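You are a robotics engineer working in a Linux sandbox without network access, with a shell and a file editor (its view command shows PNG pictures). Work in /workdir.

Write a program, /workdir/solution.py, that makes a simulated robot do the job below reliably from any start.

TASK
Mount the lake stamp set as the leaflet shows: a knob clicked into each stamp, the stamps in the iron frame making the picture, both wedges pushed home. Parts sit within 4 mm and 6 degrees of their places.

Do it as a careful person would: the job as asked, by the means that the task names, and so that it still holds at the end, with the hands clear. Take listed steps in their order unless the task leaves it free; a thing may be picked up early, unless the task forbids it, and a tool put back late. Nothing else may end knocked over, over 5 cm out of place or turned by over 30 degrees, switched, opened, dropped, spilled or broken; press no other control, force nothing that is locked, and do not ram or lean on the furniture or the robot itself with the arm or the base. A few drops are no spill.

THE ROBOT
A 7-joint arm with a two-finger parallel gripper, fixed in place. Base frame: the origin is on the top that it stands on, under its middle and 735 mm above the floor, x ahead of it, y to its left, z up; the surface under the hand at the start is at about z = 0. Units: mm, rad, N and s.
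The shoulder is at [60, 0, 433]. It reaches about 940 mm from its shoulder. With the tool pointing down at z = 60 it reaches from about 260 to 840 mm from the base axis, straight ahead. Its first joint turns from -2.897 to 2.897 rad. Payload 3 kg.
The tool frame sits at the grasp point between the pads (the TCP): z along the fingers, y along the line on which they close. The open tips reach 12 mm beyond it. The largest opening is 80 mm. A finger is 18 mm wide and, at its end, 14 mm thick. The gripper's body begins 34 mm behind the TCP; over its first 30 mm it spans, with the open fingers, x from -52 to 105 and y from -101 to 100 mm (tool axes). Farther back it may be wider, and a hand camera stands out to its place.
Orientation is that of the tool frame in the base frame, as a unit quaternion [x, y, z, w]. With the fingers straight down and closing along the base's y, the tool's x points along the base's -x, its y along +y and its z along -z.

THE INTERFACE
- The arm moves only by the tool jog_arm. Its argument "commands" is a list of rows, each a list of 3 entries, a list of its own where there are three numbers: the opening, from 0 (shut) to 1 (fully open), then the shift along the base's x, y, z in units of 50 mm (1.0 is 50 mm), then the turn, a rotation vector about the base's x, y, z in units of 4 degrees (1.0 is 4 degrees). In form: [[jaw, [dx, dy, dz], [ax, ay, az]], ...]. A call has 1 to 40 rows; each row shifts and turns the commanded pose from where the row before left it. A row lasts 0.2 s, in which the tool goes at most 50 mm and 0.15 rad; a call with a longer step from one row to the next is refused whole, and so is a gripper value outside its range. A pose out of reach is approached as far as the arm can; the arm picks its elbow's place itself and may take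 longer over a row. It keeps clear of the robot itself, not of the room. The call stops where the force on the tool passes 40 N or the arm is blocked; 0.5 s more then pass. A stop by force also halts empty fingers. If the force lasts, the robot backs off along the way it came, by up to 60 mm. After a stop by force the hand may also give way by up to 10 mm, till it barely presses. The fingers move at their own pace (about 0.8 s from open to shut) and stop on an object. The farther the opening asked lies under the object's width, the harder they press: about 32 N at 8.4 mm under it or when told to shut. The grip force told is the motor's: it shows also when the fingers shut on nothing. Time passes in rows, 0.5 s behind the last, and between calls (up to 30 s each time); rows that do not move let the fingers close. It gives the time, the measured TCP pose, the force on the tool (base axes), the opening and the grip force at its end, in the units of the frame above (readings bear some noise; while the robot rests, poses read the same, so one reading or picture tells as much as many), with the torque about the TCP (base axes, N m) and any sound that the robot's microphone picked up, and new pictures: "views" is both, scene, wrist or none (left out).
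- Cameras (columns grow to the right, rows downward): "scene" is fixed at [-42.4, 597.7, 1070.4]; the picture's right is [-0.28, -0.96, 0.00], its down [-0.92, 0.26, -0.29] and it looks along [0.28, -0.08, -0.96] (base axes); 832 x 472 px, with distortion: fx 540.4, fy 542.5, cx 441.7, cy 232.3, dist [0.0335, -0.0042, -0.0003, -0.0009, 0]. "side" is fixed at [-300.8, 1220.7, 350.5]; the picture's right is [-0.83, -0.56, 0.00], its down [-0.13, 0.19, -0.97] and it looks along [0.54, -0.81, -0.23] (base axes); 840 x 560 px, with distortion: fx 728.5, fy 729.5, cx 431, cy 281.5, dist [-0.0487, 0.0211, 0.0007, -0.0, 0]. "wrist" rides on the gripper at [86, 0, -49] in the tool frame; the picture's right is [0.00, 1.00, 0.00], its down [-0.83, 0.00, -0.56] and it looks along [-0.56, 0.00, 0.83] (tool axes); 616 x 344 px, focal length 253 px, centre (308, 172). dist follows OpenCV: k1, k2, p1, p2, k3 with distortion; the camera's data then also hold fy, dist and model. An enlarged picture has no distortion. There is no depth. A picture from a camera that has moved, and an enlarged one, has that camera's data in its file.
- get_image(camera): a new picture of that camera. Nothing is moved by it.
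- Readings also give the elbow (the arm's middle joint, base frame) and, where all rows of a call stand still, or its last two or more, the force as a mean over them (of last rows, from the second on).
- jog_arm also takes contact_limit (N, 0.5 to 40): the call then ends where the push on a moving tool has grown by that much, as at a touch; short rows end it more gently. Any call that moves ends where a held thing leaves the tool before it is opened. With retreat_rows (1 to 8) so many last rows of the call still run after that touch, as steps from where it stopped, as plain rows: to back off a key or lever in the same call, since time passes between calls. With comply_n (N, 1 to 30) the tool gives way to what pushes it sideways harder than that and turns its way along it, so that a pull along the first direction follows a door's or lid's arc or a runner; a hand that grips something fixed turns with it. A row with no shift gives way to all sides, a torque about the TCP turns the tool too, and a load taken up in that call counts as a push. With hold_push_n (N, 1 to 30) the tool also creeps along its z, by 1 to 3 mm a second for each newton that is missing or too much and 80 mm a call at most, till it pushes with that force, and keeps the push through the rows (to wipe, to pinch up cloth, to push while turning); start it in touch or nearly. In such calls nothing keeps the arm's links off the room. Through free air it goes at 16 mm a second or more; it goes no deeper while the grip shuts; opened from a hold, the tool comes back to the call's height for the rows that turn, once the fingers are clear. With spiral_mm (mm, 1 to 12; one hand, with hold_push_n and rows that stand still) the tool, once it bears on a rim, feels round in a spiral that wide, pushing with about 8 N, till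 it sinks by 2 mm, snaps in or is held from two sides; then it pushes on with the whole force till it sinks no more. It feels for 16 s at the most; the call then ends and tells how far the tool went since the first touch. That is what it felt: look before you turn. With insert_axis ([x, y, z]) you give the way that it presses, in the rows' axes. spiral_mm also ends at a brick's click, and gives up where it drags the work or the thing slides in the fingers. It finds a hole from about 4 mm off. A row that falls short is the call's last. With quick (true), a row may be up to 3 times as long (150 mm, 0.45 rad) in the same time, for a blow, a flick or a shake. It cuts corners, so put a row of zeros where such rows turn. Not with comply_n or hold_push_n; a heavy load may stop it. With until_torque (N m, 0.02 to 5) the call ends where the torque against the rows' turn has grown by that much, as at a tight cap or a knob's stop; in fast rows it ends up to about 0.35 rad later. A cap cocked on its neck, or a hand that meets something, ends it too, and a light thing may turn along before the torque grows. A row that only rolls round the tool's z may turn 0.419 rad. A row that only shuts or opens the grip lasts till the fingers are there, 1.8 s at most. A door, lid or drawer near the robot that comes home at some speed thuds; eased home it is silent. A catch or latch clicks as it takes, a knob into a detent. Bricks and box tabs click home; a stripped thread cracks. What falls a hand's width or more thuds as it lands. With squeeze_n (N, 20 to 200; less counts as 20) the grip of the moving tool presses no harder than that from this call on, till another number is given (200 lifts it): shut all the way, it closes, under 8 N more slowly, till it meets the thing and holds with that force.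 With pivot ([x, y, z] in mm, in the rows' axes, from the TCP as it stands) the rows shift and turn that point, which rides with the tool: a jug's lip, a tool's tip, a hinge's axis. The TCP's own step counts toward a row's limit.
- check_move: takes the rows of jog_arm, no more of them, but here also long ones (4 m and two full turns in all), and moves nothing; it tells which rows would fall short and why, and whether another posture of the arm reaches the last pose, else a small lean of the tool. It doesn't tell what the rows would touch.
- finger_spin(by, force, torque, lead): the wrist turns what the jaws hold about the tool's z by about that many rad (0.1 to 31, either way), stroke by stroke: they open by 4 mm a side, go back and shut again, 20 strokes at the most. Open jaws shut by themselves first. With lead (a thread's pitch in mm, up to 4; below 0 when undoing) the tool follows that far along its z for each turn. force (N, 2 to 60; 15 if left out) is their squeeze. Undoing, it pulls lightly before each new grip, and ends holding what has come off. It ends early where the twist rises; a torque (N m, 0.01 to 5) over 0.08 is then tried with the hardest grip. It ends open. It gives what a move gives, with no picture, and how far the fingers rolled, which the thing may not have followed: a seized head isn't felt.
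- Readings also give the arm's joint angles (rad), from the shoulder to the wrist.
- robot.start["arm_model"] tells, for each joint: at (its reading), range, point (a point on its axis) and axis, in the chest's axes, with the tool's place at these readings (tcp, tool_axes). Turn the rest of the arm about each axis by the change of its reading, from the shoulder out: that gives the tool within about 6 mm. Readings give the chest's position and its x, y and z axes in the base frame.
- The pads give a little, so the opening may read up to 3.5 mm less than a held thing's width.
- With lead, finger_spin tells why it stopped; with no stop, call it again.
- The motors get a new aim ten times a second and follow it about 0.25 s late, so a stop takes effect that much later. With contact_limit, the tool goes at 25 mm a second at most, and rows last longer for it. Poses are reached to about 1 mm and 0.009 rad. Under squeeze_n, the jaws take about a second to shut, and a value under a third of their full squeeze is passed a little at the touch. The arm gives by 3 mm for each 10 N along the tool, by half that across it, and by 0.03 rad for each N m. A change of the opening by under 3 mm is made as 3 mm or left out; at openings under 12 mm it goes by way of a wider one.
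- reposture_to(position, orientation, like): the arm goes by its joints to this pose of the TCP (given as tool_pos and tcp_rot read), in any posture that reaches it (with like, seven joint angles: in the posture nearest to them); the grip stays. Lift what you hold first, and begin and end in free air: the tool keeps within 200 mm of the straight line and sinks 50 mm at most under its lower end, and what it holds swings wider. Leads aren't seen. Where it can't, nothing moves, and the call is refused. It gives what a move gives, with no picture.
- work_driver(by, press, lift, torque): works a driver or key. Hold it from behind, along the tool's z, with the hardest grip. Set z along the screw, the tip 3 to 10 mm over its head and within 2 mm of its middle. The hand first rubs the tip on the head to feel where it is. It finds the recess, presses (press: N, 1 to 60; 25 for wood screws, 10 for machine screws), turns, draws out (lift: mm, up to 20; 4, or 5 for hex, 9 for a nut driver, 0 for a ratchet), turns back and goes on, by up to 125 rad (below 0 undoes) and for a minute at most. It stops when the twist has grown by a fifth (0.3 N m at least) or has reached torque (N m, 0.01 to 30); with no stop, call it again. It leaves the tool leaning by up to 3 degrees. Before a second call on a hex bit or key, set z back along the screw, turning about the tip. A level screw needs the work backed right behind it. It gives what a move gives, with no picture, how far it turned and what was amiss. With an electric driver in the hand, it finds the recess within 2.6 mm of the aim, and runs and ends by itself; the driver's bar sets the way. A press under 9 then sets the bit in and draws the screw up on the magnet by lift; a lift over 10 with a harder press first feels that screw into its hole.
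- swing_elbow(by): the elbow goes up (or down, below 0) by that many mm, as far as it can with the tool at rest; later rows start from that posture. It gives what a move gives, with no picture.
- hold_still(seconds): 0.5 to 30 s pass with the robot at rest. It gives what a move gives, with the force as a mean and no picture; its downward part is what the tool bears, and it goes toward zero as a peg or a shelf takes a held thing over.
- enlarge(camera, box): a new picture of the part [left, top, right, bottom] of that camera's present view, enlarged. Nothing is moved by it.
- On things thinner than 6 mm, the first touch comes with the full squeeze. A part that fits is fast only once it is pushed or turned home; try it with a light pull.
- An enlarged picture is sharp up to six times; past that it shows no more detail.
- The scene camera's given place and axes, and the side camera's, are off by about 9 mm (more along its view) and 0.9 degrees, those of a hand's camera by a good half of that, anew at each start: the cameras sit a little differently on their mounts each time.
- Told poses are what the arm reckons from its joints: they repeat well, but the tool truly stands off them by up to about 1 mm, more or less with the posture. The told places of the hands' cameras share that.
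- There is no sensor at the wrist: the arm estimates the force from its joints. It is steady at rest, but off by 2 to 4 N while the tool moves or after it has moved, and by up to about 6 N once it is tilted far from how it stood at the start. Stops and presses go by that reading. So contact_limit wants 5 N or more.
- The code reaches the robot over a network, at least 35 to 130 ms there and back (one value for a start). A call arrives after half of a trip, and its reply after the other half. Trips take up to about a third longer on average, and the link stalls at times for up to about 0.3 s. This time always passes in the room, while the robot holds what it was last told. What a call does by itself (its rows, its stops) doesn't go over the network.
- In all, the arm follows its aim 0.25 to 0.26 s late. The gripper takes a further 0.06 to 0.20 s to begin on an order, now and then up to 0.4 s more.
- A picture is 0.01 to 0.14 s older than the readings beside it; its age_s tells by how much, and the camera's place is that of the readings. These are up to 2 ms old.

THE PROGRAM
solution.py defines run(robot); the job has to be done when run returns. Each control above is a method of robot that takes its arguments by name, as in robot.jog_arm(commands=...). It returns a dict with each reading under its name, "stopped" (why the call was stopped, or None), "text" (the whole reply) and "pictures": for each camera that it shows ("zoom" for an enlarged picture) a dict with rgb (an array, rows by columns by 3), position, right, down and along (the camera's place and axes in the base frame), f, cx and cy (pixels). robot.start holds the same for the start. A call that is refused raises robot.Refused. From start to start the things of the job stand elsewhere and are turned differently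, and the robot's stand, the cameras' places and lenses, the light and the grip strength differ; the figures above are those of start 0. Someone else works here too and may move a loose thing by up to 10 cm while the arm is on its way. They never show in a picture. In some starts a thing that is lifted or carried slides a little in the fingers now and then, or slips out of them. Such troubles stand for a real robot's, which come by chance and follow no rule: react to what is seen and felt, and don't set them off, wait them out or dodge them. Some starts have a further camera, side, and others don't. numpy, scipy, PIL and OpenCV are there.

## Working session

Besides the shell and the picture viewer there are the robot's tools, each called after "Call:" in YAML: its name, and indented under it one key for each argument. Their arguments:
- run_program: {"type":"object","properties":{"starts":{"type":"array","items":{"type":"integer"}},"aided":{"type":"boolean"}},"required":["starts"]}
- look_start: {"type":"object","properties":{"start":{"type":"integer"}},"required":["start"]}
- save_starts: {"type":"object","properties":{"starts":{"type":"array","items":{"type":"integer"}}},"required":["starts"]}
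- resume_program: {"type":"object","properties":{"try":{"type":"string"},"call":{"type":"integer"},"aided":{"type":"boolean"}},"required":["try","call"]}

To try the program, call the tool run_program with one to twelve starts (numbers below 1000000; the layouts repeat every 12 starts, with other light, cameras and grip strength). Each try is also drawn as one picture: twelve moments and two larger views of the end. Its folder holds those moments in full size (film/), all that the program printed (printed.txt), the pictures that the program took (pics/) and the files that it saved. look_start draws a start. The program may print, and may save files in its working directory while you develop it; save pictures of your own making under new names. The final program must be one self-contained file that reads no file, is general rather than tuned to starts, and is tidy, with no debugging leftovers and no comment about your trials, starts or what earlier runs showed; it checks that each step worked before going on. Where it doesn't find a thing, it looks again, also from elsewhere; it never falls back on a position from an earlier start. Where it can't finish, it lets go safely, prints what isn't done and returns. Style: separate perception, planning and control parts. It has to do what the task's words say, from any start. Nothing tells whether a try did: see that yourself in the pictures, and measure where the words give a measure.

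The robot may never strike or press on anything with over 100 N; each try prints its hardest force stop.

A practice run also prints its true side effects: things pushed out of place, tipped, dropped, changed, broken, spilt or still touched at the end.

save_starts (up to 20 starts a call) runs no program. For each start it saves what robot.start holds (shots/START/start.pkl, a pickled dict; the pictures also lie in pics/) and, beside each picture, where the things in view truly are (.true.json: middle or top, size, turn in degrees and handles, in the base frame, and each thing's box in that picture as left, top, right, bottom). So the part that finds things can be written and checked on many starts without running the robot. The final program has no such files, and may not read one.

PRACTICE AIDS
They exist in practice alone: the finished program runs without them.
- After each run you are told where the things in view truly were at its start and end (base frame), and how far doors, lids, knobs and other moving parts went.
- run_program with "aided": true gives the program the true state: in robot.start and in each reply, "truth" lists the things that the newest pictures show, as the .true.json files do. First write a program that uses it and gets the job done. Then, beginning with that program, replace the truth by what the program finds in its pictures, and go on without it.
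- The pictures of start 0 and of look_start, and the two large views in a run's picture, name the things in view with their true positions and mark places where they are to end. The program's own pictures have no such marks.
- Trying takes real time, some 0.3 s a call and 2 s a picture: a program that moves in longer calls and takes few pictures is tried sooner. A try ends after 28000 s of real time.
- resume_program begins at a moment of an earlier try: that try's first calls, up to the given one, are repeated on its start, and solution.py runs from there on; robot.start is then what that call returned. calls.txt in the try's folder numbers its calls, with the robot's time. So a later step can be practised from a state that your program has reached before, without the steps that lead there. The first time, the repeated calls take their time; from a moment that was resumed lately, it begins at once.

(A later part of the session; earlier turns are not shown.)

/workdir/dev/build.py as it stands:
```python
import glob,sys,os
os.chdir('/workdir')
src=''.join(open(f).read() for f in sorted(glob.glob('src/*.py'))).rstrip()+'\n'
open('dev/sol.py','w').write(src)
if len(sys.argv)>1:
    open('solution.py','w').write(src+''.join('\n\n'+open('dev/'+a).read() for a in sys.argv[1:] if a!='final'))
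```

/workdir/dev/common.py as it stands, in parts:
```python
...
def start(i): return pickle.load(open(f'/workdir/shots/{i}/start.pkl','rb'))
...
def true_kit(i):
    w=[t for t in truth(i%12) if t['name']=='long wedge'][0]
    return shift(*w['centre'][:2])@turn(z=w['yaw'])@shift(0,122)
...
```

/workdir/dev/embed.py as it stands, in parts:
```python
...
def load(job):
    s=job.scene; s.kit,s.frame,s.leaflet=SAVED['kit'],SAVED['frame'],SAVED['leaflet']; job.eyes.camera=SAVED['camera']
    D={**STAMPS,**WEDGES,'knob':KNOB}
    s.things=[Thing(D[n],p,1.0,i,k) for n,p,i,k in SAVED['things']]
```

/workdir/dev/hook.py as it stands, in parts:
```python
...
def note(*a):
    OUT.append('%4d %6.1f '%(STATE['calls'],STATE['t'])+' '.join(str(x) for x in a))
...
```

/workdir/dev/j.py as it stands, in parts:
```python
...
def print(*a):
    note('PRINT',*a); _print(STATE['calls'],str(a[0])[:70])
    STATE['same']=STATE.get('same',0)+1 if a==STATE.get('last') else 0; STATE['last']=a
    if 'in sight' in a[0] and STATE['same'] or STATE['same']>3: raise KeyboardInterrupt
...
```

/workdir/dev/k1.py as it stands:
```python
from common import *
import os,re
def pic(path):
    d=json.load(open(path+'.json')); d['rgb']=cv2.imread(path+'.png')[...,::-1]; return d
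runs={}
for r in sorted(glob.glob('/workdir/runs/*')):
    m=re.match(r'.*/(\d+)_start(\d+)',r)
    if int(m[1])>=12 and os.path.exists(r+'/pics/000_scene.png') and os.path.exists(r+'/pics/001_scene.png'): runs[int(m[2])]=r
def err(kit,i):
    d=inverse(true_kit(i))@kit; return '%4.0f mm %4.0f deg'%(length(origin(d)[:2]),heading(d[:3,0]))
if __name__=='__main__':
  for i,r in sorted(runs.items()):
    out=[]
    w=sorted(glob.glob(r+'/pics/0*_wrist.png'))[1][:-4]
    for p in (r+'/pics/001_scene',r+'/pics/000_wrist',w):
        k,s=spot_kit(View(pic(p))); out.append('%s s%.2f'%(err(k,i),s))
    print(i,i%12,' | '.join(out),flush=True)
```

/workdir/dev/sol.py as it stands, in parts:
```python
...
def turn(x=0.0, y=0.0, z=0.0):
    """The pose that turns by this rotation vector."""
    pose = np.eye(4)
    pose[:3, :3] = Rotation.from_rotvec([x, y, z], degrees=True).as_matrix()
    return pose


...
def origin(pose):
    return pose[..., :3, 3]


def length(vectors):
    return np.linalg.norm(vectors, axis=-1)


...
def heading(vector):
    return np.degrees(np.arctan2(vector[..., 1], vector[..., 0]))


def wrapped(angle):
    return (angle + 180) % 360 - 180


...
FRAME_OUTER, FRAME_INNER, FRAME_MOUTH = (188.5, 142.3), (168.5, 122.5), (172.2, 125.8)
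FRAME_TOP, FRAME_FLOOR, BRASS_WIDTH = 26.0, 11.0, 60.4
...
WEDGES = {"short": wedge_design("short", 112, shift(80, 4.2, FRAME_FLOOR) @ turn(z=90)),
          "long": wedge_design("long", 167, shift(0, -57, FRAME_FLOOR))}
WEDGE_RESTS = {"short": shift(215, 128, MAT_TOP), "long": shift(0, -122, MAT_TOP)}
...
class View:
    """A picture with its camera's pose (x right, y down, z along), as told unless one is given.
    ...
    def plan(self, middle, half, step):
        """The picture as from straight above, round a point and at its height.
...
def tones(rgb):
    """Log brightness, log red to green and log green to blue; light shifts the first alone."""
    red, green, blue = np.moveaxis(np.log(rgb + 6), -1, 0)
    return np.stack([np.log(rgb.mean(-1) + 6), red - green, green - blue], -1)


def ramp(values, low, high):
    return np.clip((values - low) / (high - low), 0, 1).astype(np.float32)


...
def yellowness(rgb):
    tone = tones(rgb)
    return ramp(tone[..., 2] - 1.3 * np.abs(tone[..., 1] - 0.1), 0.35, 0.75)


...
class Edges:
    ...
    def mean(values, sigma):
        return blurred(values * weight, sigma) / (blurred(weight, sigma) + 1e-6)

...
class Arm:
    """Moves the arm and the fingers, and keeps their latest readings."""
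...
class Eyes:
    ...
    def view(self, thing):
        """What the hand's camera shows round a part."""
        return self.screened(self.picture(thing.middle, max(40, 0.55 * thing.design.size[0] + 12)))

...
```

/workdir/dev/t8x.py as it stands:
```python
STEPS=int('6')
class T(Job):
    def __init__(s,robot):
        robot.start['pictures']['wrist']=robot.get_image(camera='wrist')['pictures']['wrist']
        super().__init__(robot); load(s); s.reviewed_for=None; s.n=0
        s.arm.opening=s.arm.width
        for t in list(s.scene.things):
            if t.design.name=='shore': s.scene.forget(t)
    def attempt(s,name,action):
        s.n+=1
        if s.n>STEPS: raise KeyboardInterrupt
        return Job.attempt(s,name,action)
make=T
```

View /workdir/dev/a.png

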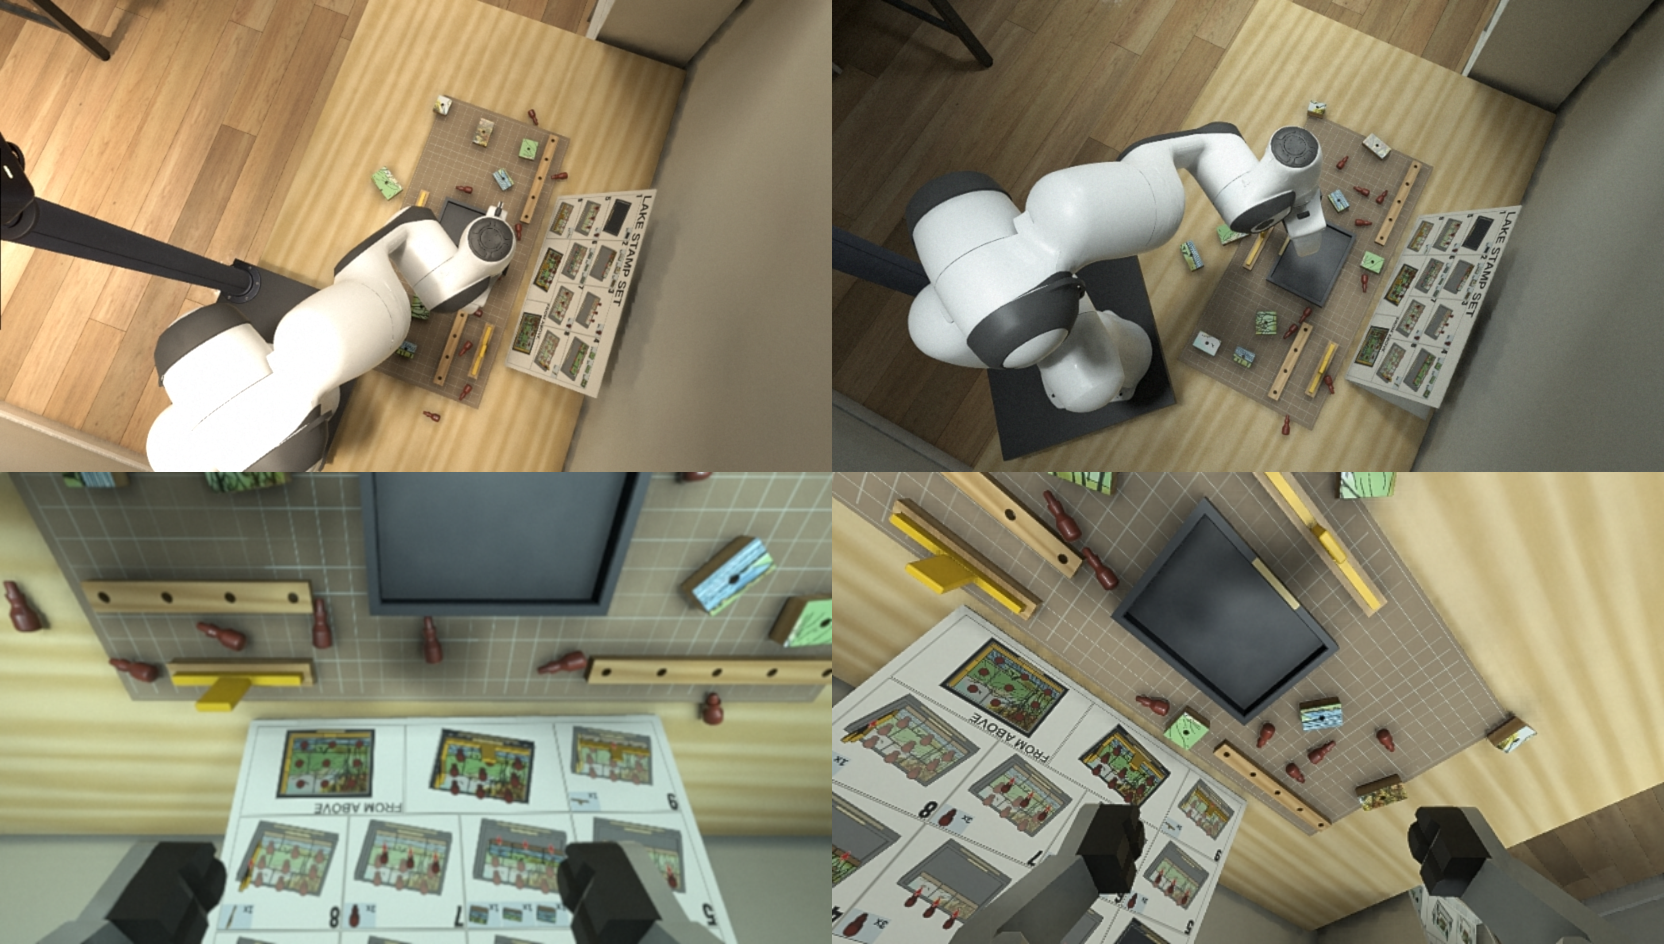

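```bash
cd /workdir/dev; grep -n "greyness\|spot_kit" ../src/*.py; cat > k2.py <<'E'
from k1 import *
cv2.setNumThreads(1)
step=4.0
ticks = np.arange(-320, 321, step)
grid = np.stack(np.meshgrid(ticks, ticks), -1)
def patch(local, x, y, width, depth):
    return (np.abs(local - (x, y)) <= (width / 2, depth / 2)).all(-1).astype(np.float32)
def contrast(local, x, y, width, depth, rim):
    core = patch(local, x, y, width, depth)
    ring = patch(local, x, y, width + 2 * rim, depth + 2 * rim) - core
    return core / core.sum() - ring / ring.sum()
ANG=range(0,360,3)
K=[]
for a in ANG:
    local = grid @ turn(z=a)[:2, :2]
    K.append((contrast(local, 0, 0, *FRAME_OUTER, 20),sum(contrast(local, *origin(WEDGE_RESTS[name])[:2], design.size[0], 30, 25) for name, design in WEDGES.items())))
def scores(view,i):
    rgb, seen, points = view.plan(np.array([300,200, FRAME_TOP]), 800, step)
    tk=true_kit(i); near=length(points[...,:2]-origin(tk)[:2])<50; ty=heading(tk[:3,0])
    tone=tones(rgb); warm=tone[...,1]+tone[...,2]
    greys=[ramp(warm-c,0.3,0.12)*ramp(rgb.mean(-1),190,140)*seen for c in (-0.2,-0.1,0,0.1,0.2)]
    yellow=yellowness(rgb)*seen
    out=np.zeros((len(greys),2))
    for a,(kf,kw) in zip(ANG,K):
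        y=0.7*cv2.filter2D(yellow,-1,kw,borderType=0)
        ok=abs(wrapped(a-ty))<10
        for j,g in enumerate(greys):
            s=cv2.filter2D(g.astype('f4'),-1,kf,borderType=0)+y
            if ok: out[j,0]=max(out[j,0],s[near].max())
            if abs(wrapped(a-ty))>40: out[j,1]=max(out[j,1],s.max())
            else: out[j,1]=max(out[j,1],s[length(points[...,:2]-origin(tk)[:2])>90].max())
    return out
if __name__=='__main__':
    part=int(sys.argv[1])
    for n,i in enumerate([105,106,21,49,61,86,15,75,39,0,48,50,69,96,100,13,14,16,37,52,63,74,87,93,97,98,9,22]):
        if n%2!=part: continue
        r=runs[i]
        for p in (r+'/pics/001_scene',r+'/pics/000_wrist'):
            o=scores(View(pic(p)),i); print(i,p[-5:],'true',o[:,0],'false',o[:,1],flush=True)
E
(python3 k2.py 0 > k20.txt & python3 k2.py 1 > k21.txt; wait); cat k20.txt k21.txt | sort -k2,2 -k1,1n
```

```text
../src/20_view.py:112:def greyness(rgb):
../src/21_frame.py:9:def spot_kit(view, middle=(300, 200), half=800, step=4.0):
../src/21_frame.py:12:    grey, yellow = greyness(rgb) * seen, yellowness(rgb) * seen
../src/64_eyes.py:55:    def spot_kit(self):
../src/64_eyes.py:61:                kit, score = spot_kit(View(self.arm.picture(camera)))
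../src/64_eyes.py:68:        kit = self.spot_kit()
0 scene true [0.91 1.38 1.47 1.24 0.78] false [0.47 0.86 0.95 0.68 0.53]
9 scene true [0.39 0.66 1.07 1.13 0.84] false [0.32 0.31 0.7  0.76 0.64]
13 scene true [1.44 1.45 1.11 0.66 0.58] false [0.92 0.93 0.7  0.64 0.55]
14 scene true [1.24 1.57 1.52 1.09 0.71] false [0.6  0.93 0.88 0.54 0.54]
15 scene true [1.57 1.35 0.89 0.68 0.67] false [0.94 0.72 0.58 0.56 0.66]
16 scene true [1.34 1.46 1.27 0.84 0.65] false [0.81 0.92 0.7  0.55 0.56]
21 scene true [1.23 1.21 0.79 0.43 0.41] false [0.81 0.8  0.56 0.54 0.51]
22 scene true [0.53 0.96 0.98 0.61 0.26] false [0.38 0.82 0.83 0.68 0.65]
37 scene true [0.75 1.22 1.44 1.29 0.84] false [0.45 0.75 0.97 0.78 0.68]
39 scene true [1.22 1.31 0.99 0.53 0.41] false [0.82 0.91 0.62 0.57 0.49]
48 scene true [0.72 1.23 1.3  1.05 0.6 ] false [0.36 0.85 0.91 0.66 0.57]
49 scene true [0.67 0.96 0.72 0.35 0.24] false [0.64 0.81 0.67 0.62 0.54]
50 scene true [1.03 1.49 1.53 1.28 0.84] false [0.56 0.91 0.93 0.64 0.57]
52 scene true [0.76 1.25 1.39 1.21 0.8 ] false [0.44 0.74 0.88 0.68 0.5 ]
61 scene true [0.16 0.39 0.71 0.7  0.41] false [0.59 0.63 0.62 0.59 0.55]
63 scene true [1.09 1.46 1.46 1.04 0.62] false [0.55 0.93 0.91 0.71 0.65]
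69 scene true [1.16 1.4  1.29 0.88 0.63] false [0.67 0.91 0.78 0.61 0.55]
74 scene true [1.31 1.5  1.38 0.93 0.65] false [0.74 0.94 0.77 0.69 0.66]
75 scene true [1.27 1.29 0.93 0.54 0.48] false [0.79 0.81 0.55 0.63 0.62]
86 scene true [0.64 0.85 0.75 0.44 0.31] false [0.53 0.65 0.62 0.59 0.52]
87 scene true [1.18 1.48 1.42 1.03 0.72] false [0.62 0.94 0.85 0.58 0.56]
93 scene true [0.99 1.45 1.45 1.1  0.66] false [0.45 0.92 0.92 0.6  0.58]
96 scene true [0.94 1.42 1.61 1.49 1.06] false [0.62 0.75 0.93 0.79 0.67]
97 scene true [1.13 1.47 1.43 1.03 0.67] false [0.59 0.95 0.9  0.62 0.58]
98 scene true [1.07 1.51 1.52 1.26 0.84] false [0.59 0.89 0.88 0.62 0.58]
100 scene true [1.02 1.48 1.51 1.19 0.72] false [0.47 0.9  0.93 0.73 0.72]
105 scene true [0.19 0.29 0.4  0.46 0.34] false [0.18 0.36 0.49 0.6  0.59]
106 scene true [0.8  0.89 0.58 0.33 0.26] false [0.62 0.71 0.63 0.58 0.51]
0 wrist true [0.43 0.53 0.53 0.4  0.31] false [0.32 0.44 0.49 0.55 0.65]
9 wrist true [0.7  1.19 1.33 1.13 0.64] false [0.39 0.81 0.96 0.72 0.54]
13 wrist true [0.39 0.4  0.35 0.32 0.29] false [0.36 0.37 0.47 0.47 0.47]
14 wrist true [0.38 0.39 0.34 0.29 0.27] false [0.45 0.54 0.54 0.66 0.7 ]
15 wrist true [0.86 1.37 1.42 1.18 0.72] false [0.41 0.89 0.92 0.68 0.53]
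16 wrist true [0.02 0.02 0.02 0.02 0.02] false [0.1  0.31 0.37 0.47 0.47]
21 wrist true [1.1  1.38 1.32 0.87 0.55] false [0.63 0.91 0.89 0.54 0.55]
22 wrist true [1.11 1.3  1.2  0.73 0.58] false [0.68 0.88 0.79 0.65 0.62]
37 wrist true [0.24 0.24 0.24 0.24 0.24] false [0.24 0.27 0.52 0.54 0.54]
39 wrist true [1.67 1.52 1.1  0.86 0.82] false [0.93 0.77 0.69 0.71 0.71]
48 wrist true [0.45 0.6  0.69 0.65 0.48] false [0.4  0.4  0.4  0.51 0.54]
49 wrist true [1.27 1.26 0.96 0.55 0.53] false [0.93 0.91 0.62 0.6  0.6 ]
50 wrist true [0.47 0.72 0.88 0.86 0.63] false [0.42 0.42 0.5  0.58 0.65]
52 wrist true [0.28 0.28 0.28 0.28 0.28] false [0.28 0.28 0.39 0.46 0.49]
61 wrist true [0.58 1.07 1.31 1.21 0.88] false [0.42 0.69 0.93 0.86 0.55]
63 wrist true [0.33 0.35 0.35 0.29 0.29] false [0.32 0.51 0.48 0.5  0.49]
69 wrist true [1.4  1.3  0.89 0.66 0.62] false [0.91 0.81 0.66 0.66 0.64]
74 wrist true [0.34 0.34 0.34 0.32 0.32] false [0.34 0.41 0.49 0.53 0.53]
75 wrist true [0.47 0.97 1.31 1.27 0.94] false [0.4  0.59 0.93 0.87 0.62]
86 wrist true [0.79 1.29 1.3  0.99 0.58] false [0.42 0.9  0.92 0.62 0.64]
87 wrist true [0.25 0.25 0.24 0.24 0.24] false [0.25 0.49 0.55 0.56 0.57]
93 wrist true [0.23 0.23 0.23 0.23 0.23] false [0.23 0.28 0.43 0.54 0.54]
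96 wrist true [0.41 0.59 0.78 0.79 0.64] false [0.41 0.41 0.43 0.46 0.5 ]
97 wrist true [0.2 0.2 0.2 0.2 0.2] false [0.2  0.25 0.42 0.45 0.47]
98 wrist true [0.32 0.32 0.32 0.31 0.31] false [0.32 0.32 0.41 0.47 0.48]
100 wrist true [0.59 0.7  0.7  0.54 0.43] false [0.38 0.42 0.44 0.54 0.54]
105 wrist true [1.   0.88 0.72 0.66 0.64] false [0.62 0.53 0.64 0.64 0.65]
106 wrist true [1.36 1.36 0.96 0.63 0.6 ] false [0.89 0.9  0.58 0.63 0.6 ]
```

```bash
cd /workdir; cat runs/039_start100/printed.txt; grep -n -v "jog_arm$\|check_move$\|enlarge$\|get_image$" runs/039_start100/calls.txt | cut -c1-250; cat src/42_routes.py; cat dev/rs.sh; cat dev/hook.py; cat dev/j.py
```

```text
shore stamp: the arm cannot change its posture
putting down: the arm has stopped 197 mm short
putting down: the arm has stopped 3 mm short
The stamp set is mounted.
679:679 1263.8 s swing_elbow
704:704 1296.0 s swing_elbow
708:708 1301.3 s reposture_to


# ======================================================================================
# Planning: routes and viewpoints
# ======================================================================================

LOOSE_LAYER = slab(0, 0, 4000, 4000, 36)  # no route goes as low as the parts that lie about
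# The least heights that routes are tried at, each with the room that it has to leave.
ROUTE_LEVELS = [(0, 25), (90, 25), (105, 25), (125, 25), (145, 12), (200, 12), (270, 12), (350, 12), (0, 12)]


def between(start, end, shares):
    """Poses on the straight way from one pose to another."""
    step, twist = origin(end) - origin(start), turn_between(start, end)
    poses = np.array([turn(*twist * share) @ start for share in shares])
    poses[:, :3, 3] = origin(start) + np.outer(shares, step)
    return poses


def subdivided(poses, stride=12.0, swing=5.0):
    fine = [poses[:1]]
    for start, end in zip(poses, poses[1:]):
        count = max(length(origin(end) - origin(start)) / stride, length(turn_between(start, end)) / swing)
        fine.append(between(start, end, np.linspace(0, 1, int(count) + 2)[1:]))
    return np.concatenate(fine)


def at_least(poses, height):
    raised = np.array(poses)
    raised[..., 2, 3] = np.maximum(raised[..., 2, 3], height)
    return raised


def is_clear(route, body, obstacles, margin=12):
    """Whether a body keeps a distance along a route, or at least as much as at its ends."""
    room = clearance(subdivided(route)[:, None] @ body, np.concatenate([obstacles, [LOOSE_LAYER]]), 30.0)
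    return room.min() >= min(margin, room[0], room[-1]) - 1


def routes(chain, start, joints, goal, body, obstacles):
    """Clear routes for the tool, the lowest first: on the arc that the joints like, or cutting it."""
    if length(origin(goal) - origin(start)) < 150 and length(turn_between(start, goal)) < 30:
        if is_clear(np.array([start, goal]), body, obstacles):
            yield [goal]
    end = chain.solve(goal[None])[0][0]
    count = max(np.abs(end - joints).max() / 0.125, length(origin(goal) - origin(start)) / 35)
    swing = chain.forward(np.linspace(joints, end, min(int(count), 28) + 2))[0]
    swing[0], swing[-1] = start, goal
    chord = np.linspace(origin(start), origin(goal), len(swing))
    swing[:, 2, 3] = chord[:, 2]
    bulge = origin(swing) - chord
    for share, (height, margin) in itertools.product((1, 0.5, 0, -0.5), ROUTE_LEVELS):
        swing[:, :3, 3] = chord + share * bulge
        route = np.array([start, *at_least(swing, height), goal])
        if is_clear(route, body, obstacles, margin):
            yield list(route[1:])


def looking_at(target, distance, yaw, pitch):
    """The tool's pose in which the hand camera looks at a point."""
    tool = turn(z=yaw) @ DOWN @ turn(y=pitch)
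    return moved(tool, target - place(tool @ CAMERA, (0, 0, distance)))


def easiest(chain, poses, costs, joints, body, obstacles):
    """These poses by rising effort, without those that are out of reach or too tight."""
    ends, strain = chain.solve(poses)
    room = np.minimum(clearance(poses[:, None] @ body, obstacles),
                      clearance(chain.wrist_boxes(ends), obstacles))
    effort = np.where(room < 15, np.inf, costs + 1.5 * strain + 0.15 * np.abs(ends - joints).max(1))
    return poses[np.argsort(effort)[:np.isfinite(effort).sum()]]
#!/bin/sh
# rs.sh scene.pkl steps [drop]
cd /workdir/dev; python3 mk.py $1; sed -e "s/@STEPS@/$2/" -e "s/@DROP@/$3/" t8.py > t8x.py; python3 build.py hook.py j.py embed.py t8x.py
python3 -c "import pickle;print(pickle.load(open('$1','rb'))['calls'])"
import pickle,time,builtins
np.set_printoptions(precision=1,suppress=True,linewidth=200)
LOG=[]; OUT=[]; STATE={'t':0,'truth':[],'calls':0}
def note(*a):
    OUT.append('%4d %6.1f '%(STATE['calls'],STATE['t'])+' '.join(str(x) for x in a))
class Spy:
    def __init__(s,r): s._r=r; s.start=r.start; s.Refused=r.Refused
    def __getattr__(s,n):
        f=getattr(s._r,n)
        def g(**k):
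            t0=time.time(); r=f(**k); STATE['calls']+=1; STATE['w_'+n]=STATE.get('w_'+n,0)+time.time()-t0
            if isinstance(r,dict):
                STATE['t']=r.get('t',STATE['t'])
                if r.get('truth') and r.get('pictures'): STATE['truth']=r['truth']
                if r.get('stopped') or r.get('heard'): note('  !',n,str(r.get('stopped'))[:50],'heard',r.get('heard'),'f',r.get('ft_force'),'w',r.get('gripper_width'),'at',place(inverse(SC[0].kit),r['tool_pos']) if SC[0].kit is not None else '')
            return r
        return g
def spy_fit(f):
    def g(views,guess,spread,axes=None,others=()):
        kind=guess.design.kind
        r=f(views,guess,spread,axes,others); import sys
        who=sys._getframe(1).f_code.co_name; tr=[t for t in STATE['truth'] if guess.design.name in t['name']]
        t=min(tr,key=lambda t:length(t['centre']-r.middle)) if tr else None
        ok=t is not None and (kind!='knob' or length(t['centre']-r.middle)<12)
        note('  fit',who,guess.design.name,'m%.2f'%r.match,'at',place(inverse(SC[0].kit),r.middle),'tilt %.1f'%tilt_of(r.pose),'moved',r.middle-guess.middle,'%.1f'%length(turn_between(guess.pose,r.pose)),*(['err',r.middle-t['centre'],'tt',t.get('tilt')] if ok else []),*(['SLIDE',(t['centre']-guess.middle)@axes[:3,:3]] if ok and who=='check_held' else []),'#%d'%len(LOG))
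        LOG.append(dict(who=who,name=guess.design.name,guess=guess.pose,pose=r.pose,match=r.match,spread=spread,axes=axes,others=[(o.design.name,o.pose) for o in others],truth=t,
            views=[dict(jpg=cv2.imencode('.jpg',v.rgb.astype('u1'),[1,95,cv2.IMWRITE_JPEG_SAMPLING_FACTOR,cv2.IMWRITE_JPEG_SAMPLING_FACTOR_444])[1],pose=v.pose,screens=v.screens.astype('f4'),f=v.focus[0],cx=v.centre[0]+.5,cy=v.centre[1]+.5) for v in views]))
        return r
    return g
fit_part=spy_fit(fit_part)
SC=[]
_si=Scene.__init__
def _init(s): _si(s); SC.append(s)
Scene.__init__=_init
EY=[]
_ei=Eyes.__init__
def _einit(s,*a): _ei(s,*a); EY.append(s)
Eyes.__init__=_einit
def dump_scene(name='scene.pkl'):
    s=SC[0]; pickle.dump(dict(camera=EY[0].camera,calls=STATE['calls'],kit=s.kit,frame=s.frame,leaflet=s.leaflet,things=[(t.design.name,t.pose,t.inspected,t.knobbed) for t in s.things]),open(name,'wb'))
def spy_call(cls,n,show=None):
    f=getattr(cls,n)
    def g(s,*a,**k):
        note(n,*[x.design.name if isinstance(x,Thing) else x.name if isinstance(x,Design) else 'cost %.1f open %.1f tilt %.0f'%(x.cost,x.opening,180-tilt_of(x.tool)) if isinstance(x,Reach) else '' for x in a])
        try: r=f(s,*a,**k)
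        except Setback as e: note('  SETBACK in',n,e); raise
        if show: note('  ',n,'->',show(s,r))
        return r
    setattr(cls,n,g)
T0=time.time()
def finish():
    note('wall',round(time.time()-T0),'cpu',round(time.process_time()),{k:round(v) for k,v in STATE.items() if k[:2]=='w_'})
    dump_scene('end.pkl'); pickle.dump(LOG,open('fits.pkl','wb')); open('notes.txt','w').write('\n'.join(OUT)+'\n')
for _c,_n in ((Hand,'grip'),(Eyes,'search'),(Eyes,'review_frame'),(Hand,'shove'),(Hand,'lay_down'),(Hand,'stand'),(Hand,'set_stamp'),(Hand,'click_knob'),(Hand,'press_knob'),(Hand,'set_wedge'),(Job,'relay'),(Eyes,'overview'),(Pilot,'change_posture'),(Pilot,'draw_out'),(Arm,'raise_elbow')): spy_call(_c,_n)
spy_call(Arm,'feel',lambda s,r:'%.1f f %s w %.1f'%(r,s.force,s.width))
spy_call(Arm,'press',lambda s,r:'%s z %.1f f %s'%(r,s.pose[2,3]-SC[0].kit[2,3],s.force))
spy_call(Arm,'set_fingers',lambda s,r:'%.1f'%s.width) if 0 else 0
_a=Eyes.accept
def _accept(s,t,f):
    _a(s,t,f); r=s.scene.is_credible(f); tr=[x for x in STATE['truth'] if f.design.name in x['name']]; x=min(tr,key=lambda x:length(x['centre']-f.middle)) if tr else None
    note('  accept',r,f.design.name,'m%.2f'%f.match,'at',place(inverse(SC[0].kit),f.middle),'tilt %.0f'%tilt_of(f.pose),*(['err',f.middle-x['centre'],'tt',x.get('tilt')] if x and (f.design is not KNOB or length(f.middle-x['centre'])<15) else [])); return r
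Eyes.accept=_accept
_h=Hand.hold
def _hold(s,t=None,tool=None):
    if t is not None and s.held is None: note('  hold w %.1f of %.1f'%(s.arm.width,s.planned.width))
    _h(s,t,tool)
Hand.hold=_hold
_f=follow_frame
def follow_frame(v,k):
    r=_f(v,k); note('  follow',None if r is None else (origin(inverse(k)@r),turn_between(k,r)[2].round(2))); return r
_n=Job.nudge
def _nudge(s,t):
    note('nudge?',t.design.name,*(s.scene.offset(t) if t.design is not KNOB else ())); return _n(s,t)
Job.nudge=_nudge
_p=Job.attempt
def _attempt(s,name,step):
    note('=====',name); r=_p(s,name,step)
    return r
Job.attempt=_attempt
_u=Eyes.update
def _update(s):
    _u(s); STATE['u']=STATE.get('u',0)+1; dump_scene('scene%d.pkl'%STATE['u']); note('scene',STATE['u'])
Eyes.update=_update
_print=print
def print(*a):
    note('PRINT',*a); _print(STATE['calls'],str(a[0])[:70])
    STATE['same']=STATE.get('same',0)+1 if a==STATE.get('last') else 0; STATE['last']=a
    if 'in sight' in a[0] and STATE['same'] or STATE['same']>3: raise KeyboardInterrupt
make=Job
def run(robot):
    try: make(Spy(robot)).run()
    except KeyboardInterrupt: pass
    finally:
        s=SC[0]
        for t in s.things:
            if s.is_mounted(t): note('final',t.design.name,*s.offset(t))
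        finish()
_p2=Job.attempt
def _attempt2(s,name,step):
    def wrapped_step():
        try: step()
        except (Setback,s.arm.robot.Refused): raise
        except Exception:
            import traceback; note('TRACE',traceback.format_exc()); _print('TRACE'); raise
    return _p2(s,name,wrapped_step)
Job.attempt=_attempt2
```

```bash
cd /workdir; sed -n 668,730p runs/039_start100/calls.txt | tr '\n' ';'; ls runs/039_start100/film; ls runs/039_start100/pics | tail -5; ls runs/039_start100/pics | awk -F_ '$1>760 && $1<900' | grep png | tr '\n' ' '
```

```text
668 1253.7 s jog_arm;669 1256.5 s jog_arm;670 1257.8 s jog_arm;671 1259.5 s jog_arm;672 1259.8 s check_move;673 1259.9 s check_move;674 1260.1 s check_move;675 1260.2 s check_move;676 1262.4 s jog_arm;677 1262.6 s check_move;678 1262.7 s check_move;679 1263.8 s swing_elbow;680 1264.0 s check_move;681 1264.1 s check_move;682 1265.0 s jog_arm;683 1266.2 s jog_arm;684 1267.2 s jog_arm;685 1267.7 s check_move;686 1269.4 s jog_arm;687 1270.4 s jog_arm;688 1270.9 s check_move;689 1279.5 s jog_arm;690 1281.3 s jog_arm;691 1282.5 s jog_arm;692 1287.9 s jog_arm;693 1289.2 s jog_arm;694 1291.0 s jog_arm;695 1292.8 s jog_arm;696 1293.0 s check_move;697 1293.1 s check_move;698 1293.3 s check_move;699 1293.4 s check_move;700 1293.6 s check_move;701 1294.7 s jog_arm;702 1294.9 s check_move;703 1295.0 s check_move;704 1296.0 s swing_elbow;705 1296.1 s check_move;706 1296.2 s check_move;707 1297.1 s jog_arm;708 1301.3 s reposture_to;709 1301.5 s check_move;710 1302.5 s jog_arm;711 1302.7 s get_image;712 1304.2 s check_move;713 1306.7 s jog_arm;714 1306.8 s enlarge;715 1307.1 s check_move;716 1311.6 s jog_arm;717 1311.7 s enlarge;718 1313.1 s jog_arm;719 1313.4 s check_move;720 1317.9 s jog_arm;721 1318.0 s enlarge;722 1318.4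 s check_move;723 1325.3 s jog_arm;724 1325.4 s enlarge;725 1328.1 s jog_arm;726 1328.2 s check_move;727 1336.8 s jog_arm;728 1340.1 s jog_arm;729 1340.2 s enlarge;730 1342.3 s jog_arm;00_0s.png
01_49s.png
02_114s.png
03_200s.png
04_323s.png
05_494s.png
06_690s.png
07_904s.png
08_1116s.png
09_1381s.png
10_1702s.png
11_2019s.png
971_zoom.png
978_zoom.json
978_zoom.png
991_zoom.json
991_zoom.png
768_wrist.png 772_zoom.png 775_zoom.png 779_zoom.png 782_zoom.png 787_zoom.png 795_zoom.png 803_zoom.png 807_zoom.png 811_zoom.png 824_zoom.png 827_zoom.png 831_zoom.png 839_zoom.png 848_zoom.png 851_zoom.png 855_zoom.png 858_zoom.png 862_zoom.png 875_zoom.png 878_zoom.png 882_zoom.png 897_zoom.png 
```

View /workdir/runs/039_start100/film.png

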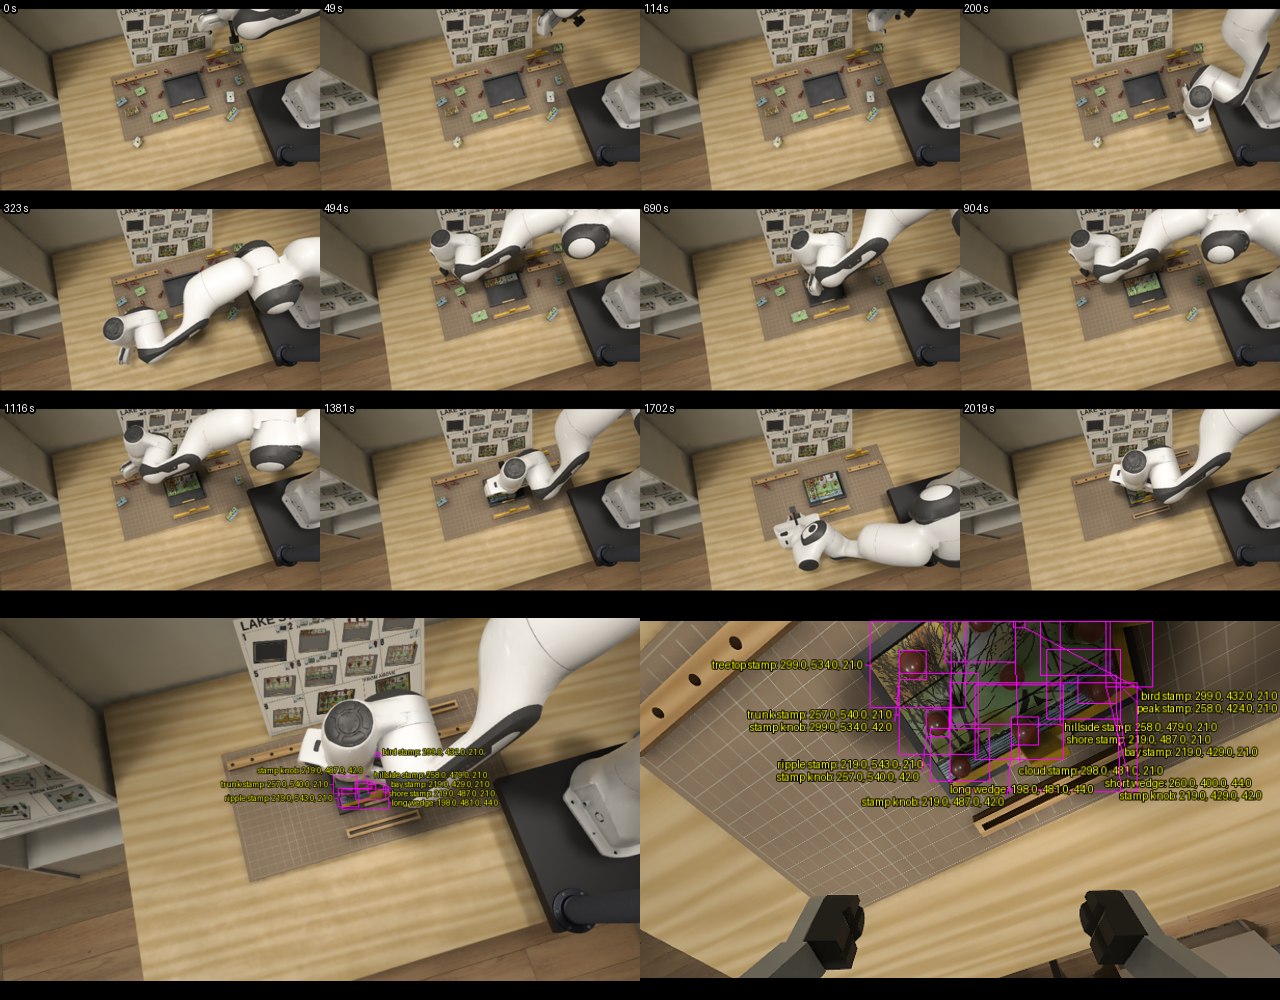

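```bash
cd /workdir; cat >> dev/hook.py <<'E'
_rd=Arm.read
def _read(s,reply):
    _rd(s,reply)
    if s.stopped and 'touch' not in str(s.stopped) and 'grown' not in str(s.stopped): note('   STOP',s.stopped,'joints',np.round(s.joints,2).tolist(),'tcp',origin(s.pose),'z',s.pose[:3,2].round(2).tolist(),'elbow',reply.get('elbow'))
Arm.read=_read
_cf=Arm.can_follow
def _can(s,poses):
    r=_cf(s,poses)
    if not r: note('   cannot follow from',origin(s.pose),np.round(s.joints,2).tolist(),'to',origin(poses[-1]))
    return r
Arm.can_follow=_can
E
python3 dev/build.py hook.py j.py; grep -h "  !" runs/038_start86/notes.txt | cut -c1-120 | sed 's/.*! //' | cut -c1-50 | sort | uniq -c | sort -rn | head
```

```text
      5 jog_arm stopped in row 13: the force on the tool c
      1 jog_arm stopped in row 17: the held thing left the
      1 jog_arm stopped in row 15: the force on the tool c
      1 jog_arm None heard snap f [1.7, -2.7, 13.4] w 16.1
      1 jog_arm None heard snap f [1.3, -0.7, 15.1] w 16.1
      1 jog_arm None heard snap f [0.7, -2.3, 14.9] w 15.6
      1 jog_arm None heard snap f [0.6, -1.9, 16.2] w 16.1
      1 jog_arm None heard snap f [0.0, -3.0, 15.8] w 15.8
      1 jog_arm None heard snap f [0.0, -2.4, 16.0] w 15.6
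      1 jog_arm None heard snap f [-1.4, -1.7, 16.6] w 16.
```

Call:
run_program:
  starts: [100]
  aided: true

```text
start 100: the program ran to its end; ended at 2016 s after 1030 calls; force stops 0; side effects: none; picture: runs/040_start100/film.png
truly, at the start (base frame, mm): treetop stamp middle [215.0, 755.0, 16.0], turned -90.0 degrees; cloud stamp middle [69.0, 761.0, 13.0], turned 123.0 degrees; bird stamp middle [152.0, 279.0, 16.0], turned -16.0 degrees; trunk stamp middle [389.0, 147.0, 16.0], turned -103.0 degrees; hillside stamp middle [155.0, 634.0, 16.0], turned -86.0 degrees; peak stamp middle [300.0, 691.0, 16.0], turned 12.0 degrees; ripple stamp middle [220.0, 210.0, 16.0], turned -180.0 degrees; shore stamp middle [71.0, 298.0, 14.0], turned -54.0 degrees; bay stamp middle [275.0, 791.0, 16.0], turned -71.0 degrees; short wedge middle [383.0, 265.0, 39.0], turned -90.0 degrees; long wedge middle [133.0, 480.0, 39.0], turned -90.0 degrees; stamp knob middle [236.0, 692.0, 13.0], turned -100.0 degrees; stamp knob middle [261.0, 597.0, 13.0], turned 18.0 degrees; stamp knob middle [346.0, 752.0, 13.0], turned -85.0 degrees; stamp knob middle [365.0, 532.0, 13.0], turned -68.0 degrees; stamp knob middle [351.0, 708.0, 13.0], turned -49.0 degrees
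truly, at the end (base frame, mm): treetop stamp middle [298.0, 534.0, 21.0], turned -90.0 degrees; cloud stamp middle [298.0, 481.0, 21.0], turned -89.0 degrees; bird stamp middle [299.0, 433.0, 21.0], turned -90.0 degrees; trunk stamp middle [257.0, 541.0, 21.0], turned -90.0 degrees; hillside stamp middle [258.0, 480.0, 21.0], turned -88.0 degrees; peak stamp middle [259.0, 425.0, 21.0], turned -89.0 degrees; ripple stamp middle [219.0, 544.0, 21.0], turned -90.0 degrees; shore stamp middle [218.0, 487.0, 21.0], turned -90.0 degrees; bay stamp middle [220.0, 430.0, 21.0], turned -90.0 degrees; short wedge middle [261.0, 402.0, 44.0], turned -180.0 degrees; long wedge middle [198.0, 482.0, 44.0], turned -90.0 degrees; stamp knob middle [299.0, 433.0, 42.0], turned -15.0 degrees; stamp knob middle [298.0, 534.0, 42.0], turned 165.0 degrees; stamp knob middle [220.0, 430.0, 42.0], turned -10.0 degrees; stamp knob middle [257.0, 541.0, 42.0], turned -149.0 degrees; stamp knob middle [218.0, 487.0, 42.0], turned 44.0 degrees
1030 The stamp set is mounted.
```

```bash
cd /workdir; cat > solution.py <<'E'
def run(robot):
    print(robot.start["text"][:900])
    for c in ("scene","side","wrist"):
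        try: robot.get_image(camera=c)
        except Exception as e: print(e)
E
```

```text
(no output)
```

Call:
resume_program:
  try: "039_start100"
  call: 689
  aided: true

```text
start 100: the program ran to its end; ended at 1280 s after 3 calls; force stops 1, the hardest at 40 N; side effects: set shore is still touched; picture: runs/041_start100/film.png
truly, at the start (base frame, mm): treetop stamp middle [215.0, 755.0, 16.0], turned -90.0 degrees; cloud stamp middle [69.0, 761.0, 13.0], turned 123.0 degrees; bird stamp middle [152.0, 279.0, 16.0], turned -16.0 degrees; trunk stamp middle [389.0, 147.0, 16.0], turned -103.0 degrees; hillside stamp middle [155.0, 634.0, 16.0], turned -86.0 degrees; peak stamp middle [300.0, 691.0, 16.0], turned 12.0 degrees; ripple stamp middle [220.0, 210.0, 16.0], turned -180.0 degrees; shore stamp middle [71.0, 298.0, 14.0], turned -54.0 degrees; bay stamp middle [275.0, 791.0, 16.0], turned -71.0 degrees; short wedge middle [383.0, 265.0, 39.0], turned -90.0 degrees; long wedge middle [133.0, 480.0, 39.0], turned -90.0 degrees; stamp knob middle [236.0, 692.0, 13.0], turned -100.0 degrees; stamp knob middle [261.0, 597.0, 13.0], turned 18.0 degrees; stamp knob middle [346.0, 752.0, 13.0], turned -85.0 degrees; stamp knob middle [365.0, 532.0, 13.0], turned -68.0 degrees; stamp knob middle [351.0, 708.0, 13.0], turned -49.0 degrees
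truly, at the end (base frame, mm): treetop stamp middle [299.0, 533.0, 21.0], turned -90.0 degrees; cloud stamp middle [298.0, 481.0, 21.0], turned -89.0 degrees; bird stamp middle [299.0, 431.0, 21.0], turned -90.0 degrees; trunk stamp middle [257.0, 540.0, 21.0], turned -90.0 degrees; hillside stamp middle [258.0, 479.0, 21.0], turned -90.0 degrees; peak stamp middle [258.0, 423.0, 21.0], turned -90.0 degrees; ripple stamp middle [217.0, 542.0, 21.0], turned -90.0 degrees; shore stamp middle [30.0, 526.0, 63.0], turned 132.0 degrees; bay stamp middle [275.0, 791.0, 16.0], turned -71.0 degrees; short wedge middle [384.0, 265.0, 39.0], turned -90.0 degrees; long wedge middle [134.0, 480.0, 39.0], turned -90.0 degrees; stamp knob middle [299.0, 431.0, 42.0], turned -15.0 degrees; stamp knob middle [299.0, 533.0, 42.0], turned -16.0 degrees; stamp knob middle [347.0, 752.0, 14.0], turned -86.0 degrees; stamp knob middle [257.0, 540.0, 42.0], turned 167.0 degrees; stamp knob middle [352.0, 708.0, 14.0], turned -51.0 degrees
t: 1279.4
tool_pos: [43.8, 508.7, 76.5]
tcp_rot: [0.915, -0.402, 0.01, -0.037]
ft_force: [0.2, -1.8, -0.3]
wrist_torque: [0.04, 0.1, 0.15]
gripper_width: 30.5
finger_force: 32.7
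joint angles: [1.899, 0.955, -0.421, 1.665, -2.594, -0.574, 2.019]
elbow: [-6.1, 296.1, 553.9]
joints allow a turn about the tool's z of: [0.0, -5.76]
chest position: [0.1, -0.1, 432.9]
chest axes: [[1.0, 0.0, 0.0], [0.0, 1.0, 0.0], [0.0, 0.0, 1.0]]
stops so far: 1, the hardest at 40 N
```

```bash
cd /workdir; ls runs | tail -2; ls runs/041*/pics | tail
```

```text
040_start100
041_start100
747_scene.json
747_scene.png
748_side.json
748_side.png
749_wrist.json
749_wrist.png
```

```bash
cd /workdir; python3 - <<'E'
import cv2,numpy as np,glob
fs=['runs/041_start100/pics/747_scene.png','runs/041_start100/pics/748_side.png']
ims=[cv2.resize(cv2.imread(f),(832,520)) for f in fs]
cv2.imwrite('dev/a.png',np.hstack(ims))
E
cat runs/041_start100/calls.txt | tail -5; python3 -c "
import pickle;s=pickle.load(open('shots/4/start.pkl','rb'));print(s['arm_model'])"
```

```text
688 1270.8 s check_move
689 1279.4 s jog_arm
690 1279.6 s get_image
691 1279.7 s get_image
692 1279.9 s get_image
{'at': [2.30157, 0.30351, -0.30945, 2.13157, 0.13771, 0.72361, 1.90223], 'range': [[-2.86234, 2.86234], [-1.72788, 1.72788], [-2.86234, 2.86234], [0.10472, 3.03687], [-2.86234, 2.86234], [-0.57596, 3.12414], [-3.64774, 2.07694]], 'point': [[60.0, 0.0, 0.0], [60.0, 0.0, 0.0], [-3.0, 70.3, 301.6], [-34.4, 142.9, 278.1], [-147.8, 437.9, 44.9], [-147.8, 437.9, 44.9], [-176.4, 521.2, -62.0]], 'axis': [[0.0, 0.0, 1.0], [-0.7447, -0.6674, 0.0], [-0.1994, 0.2225, 0.9543], [-0.9033, -0.4193, -0.091], [-0.2156, 0.627, -0.7486], [-0.9456, -0.3252, 0.0], [-0.0004, 0.0012, -1.0]], 'slides': [False, False, False, False, False, False, False], 'tcp': [-176.5, 521.3, -162.0], 'tool_axes': [[-1.0, 0.0001, 0.0004], [0.0001, 1.0, 0.0012], [-0.0004, 0.0012, -1.0]]}
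```

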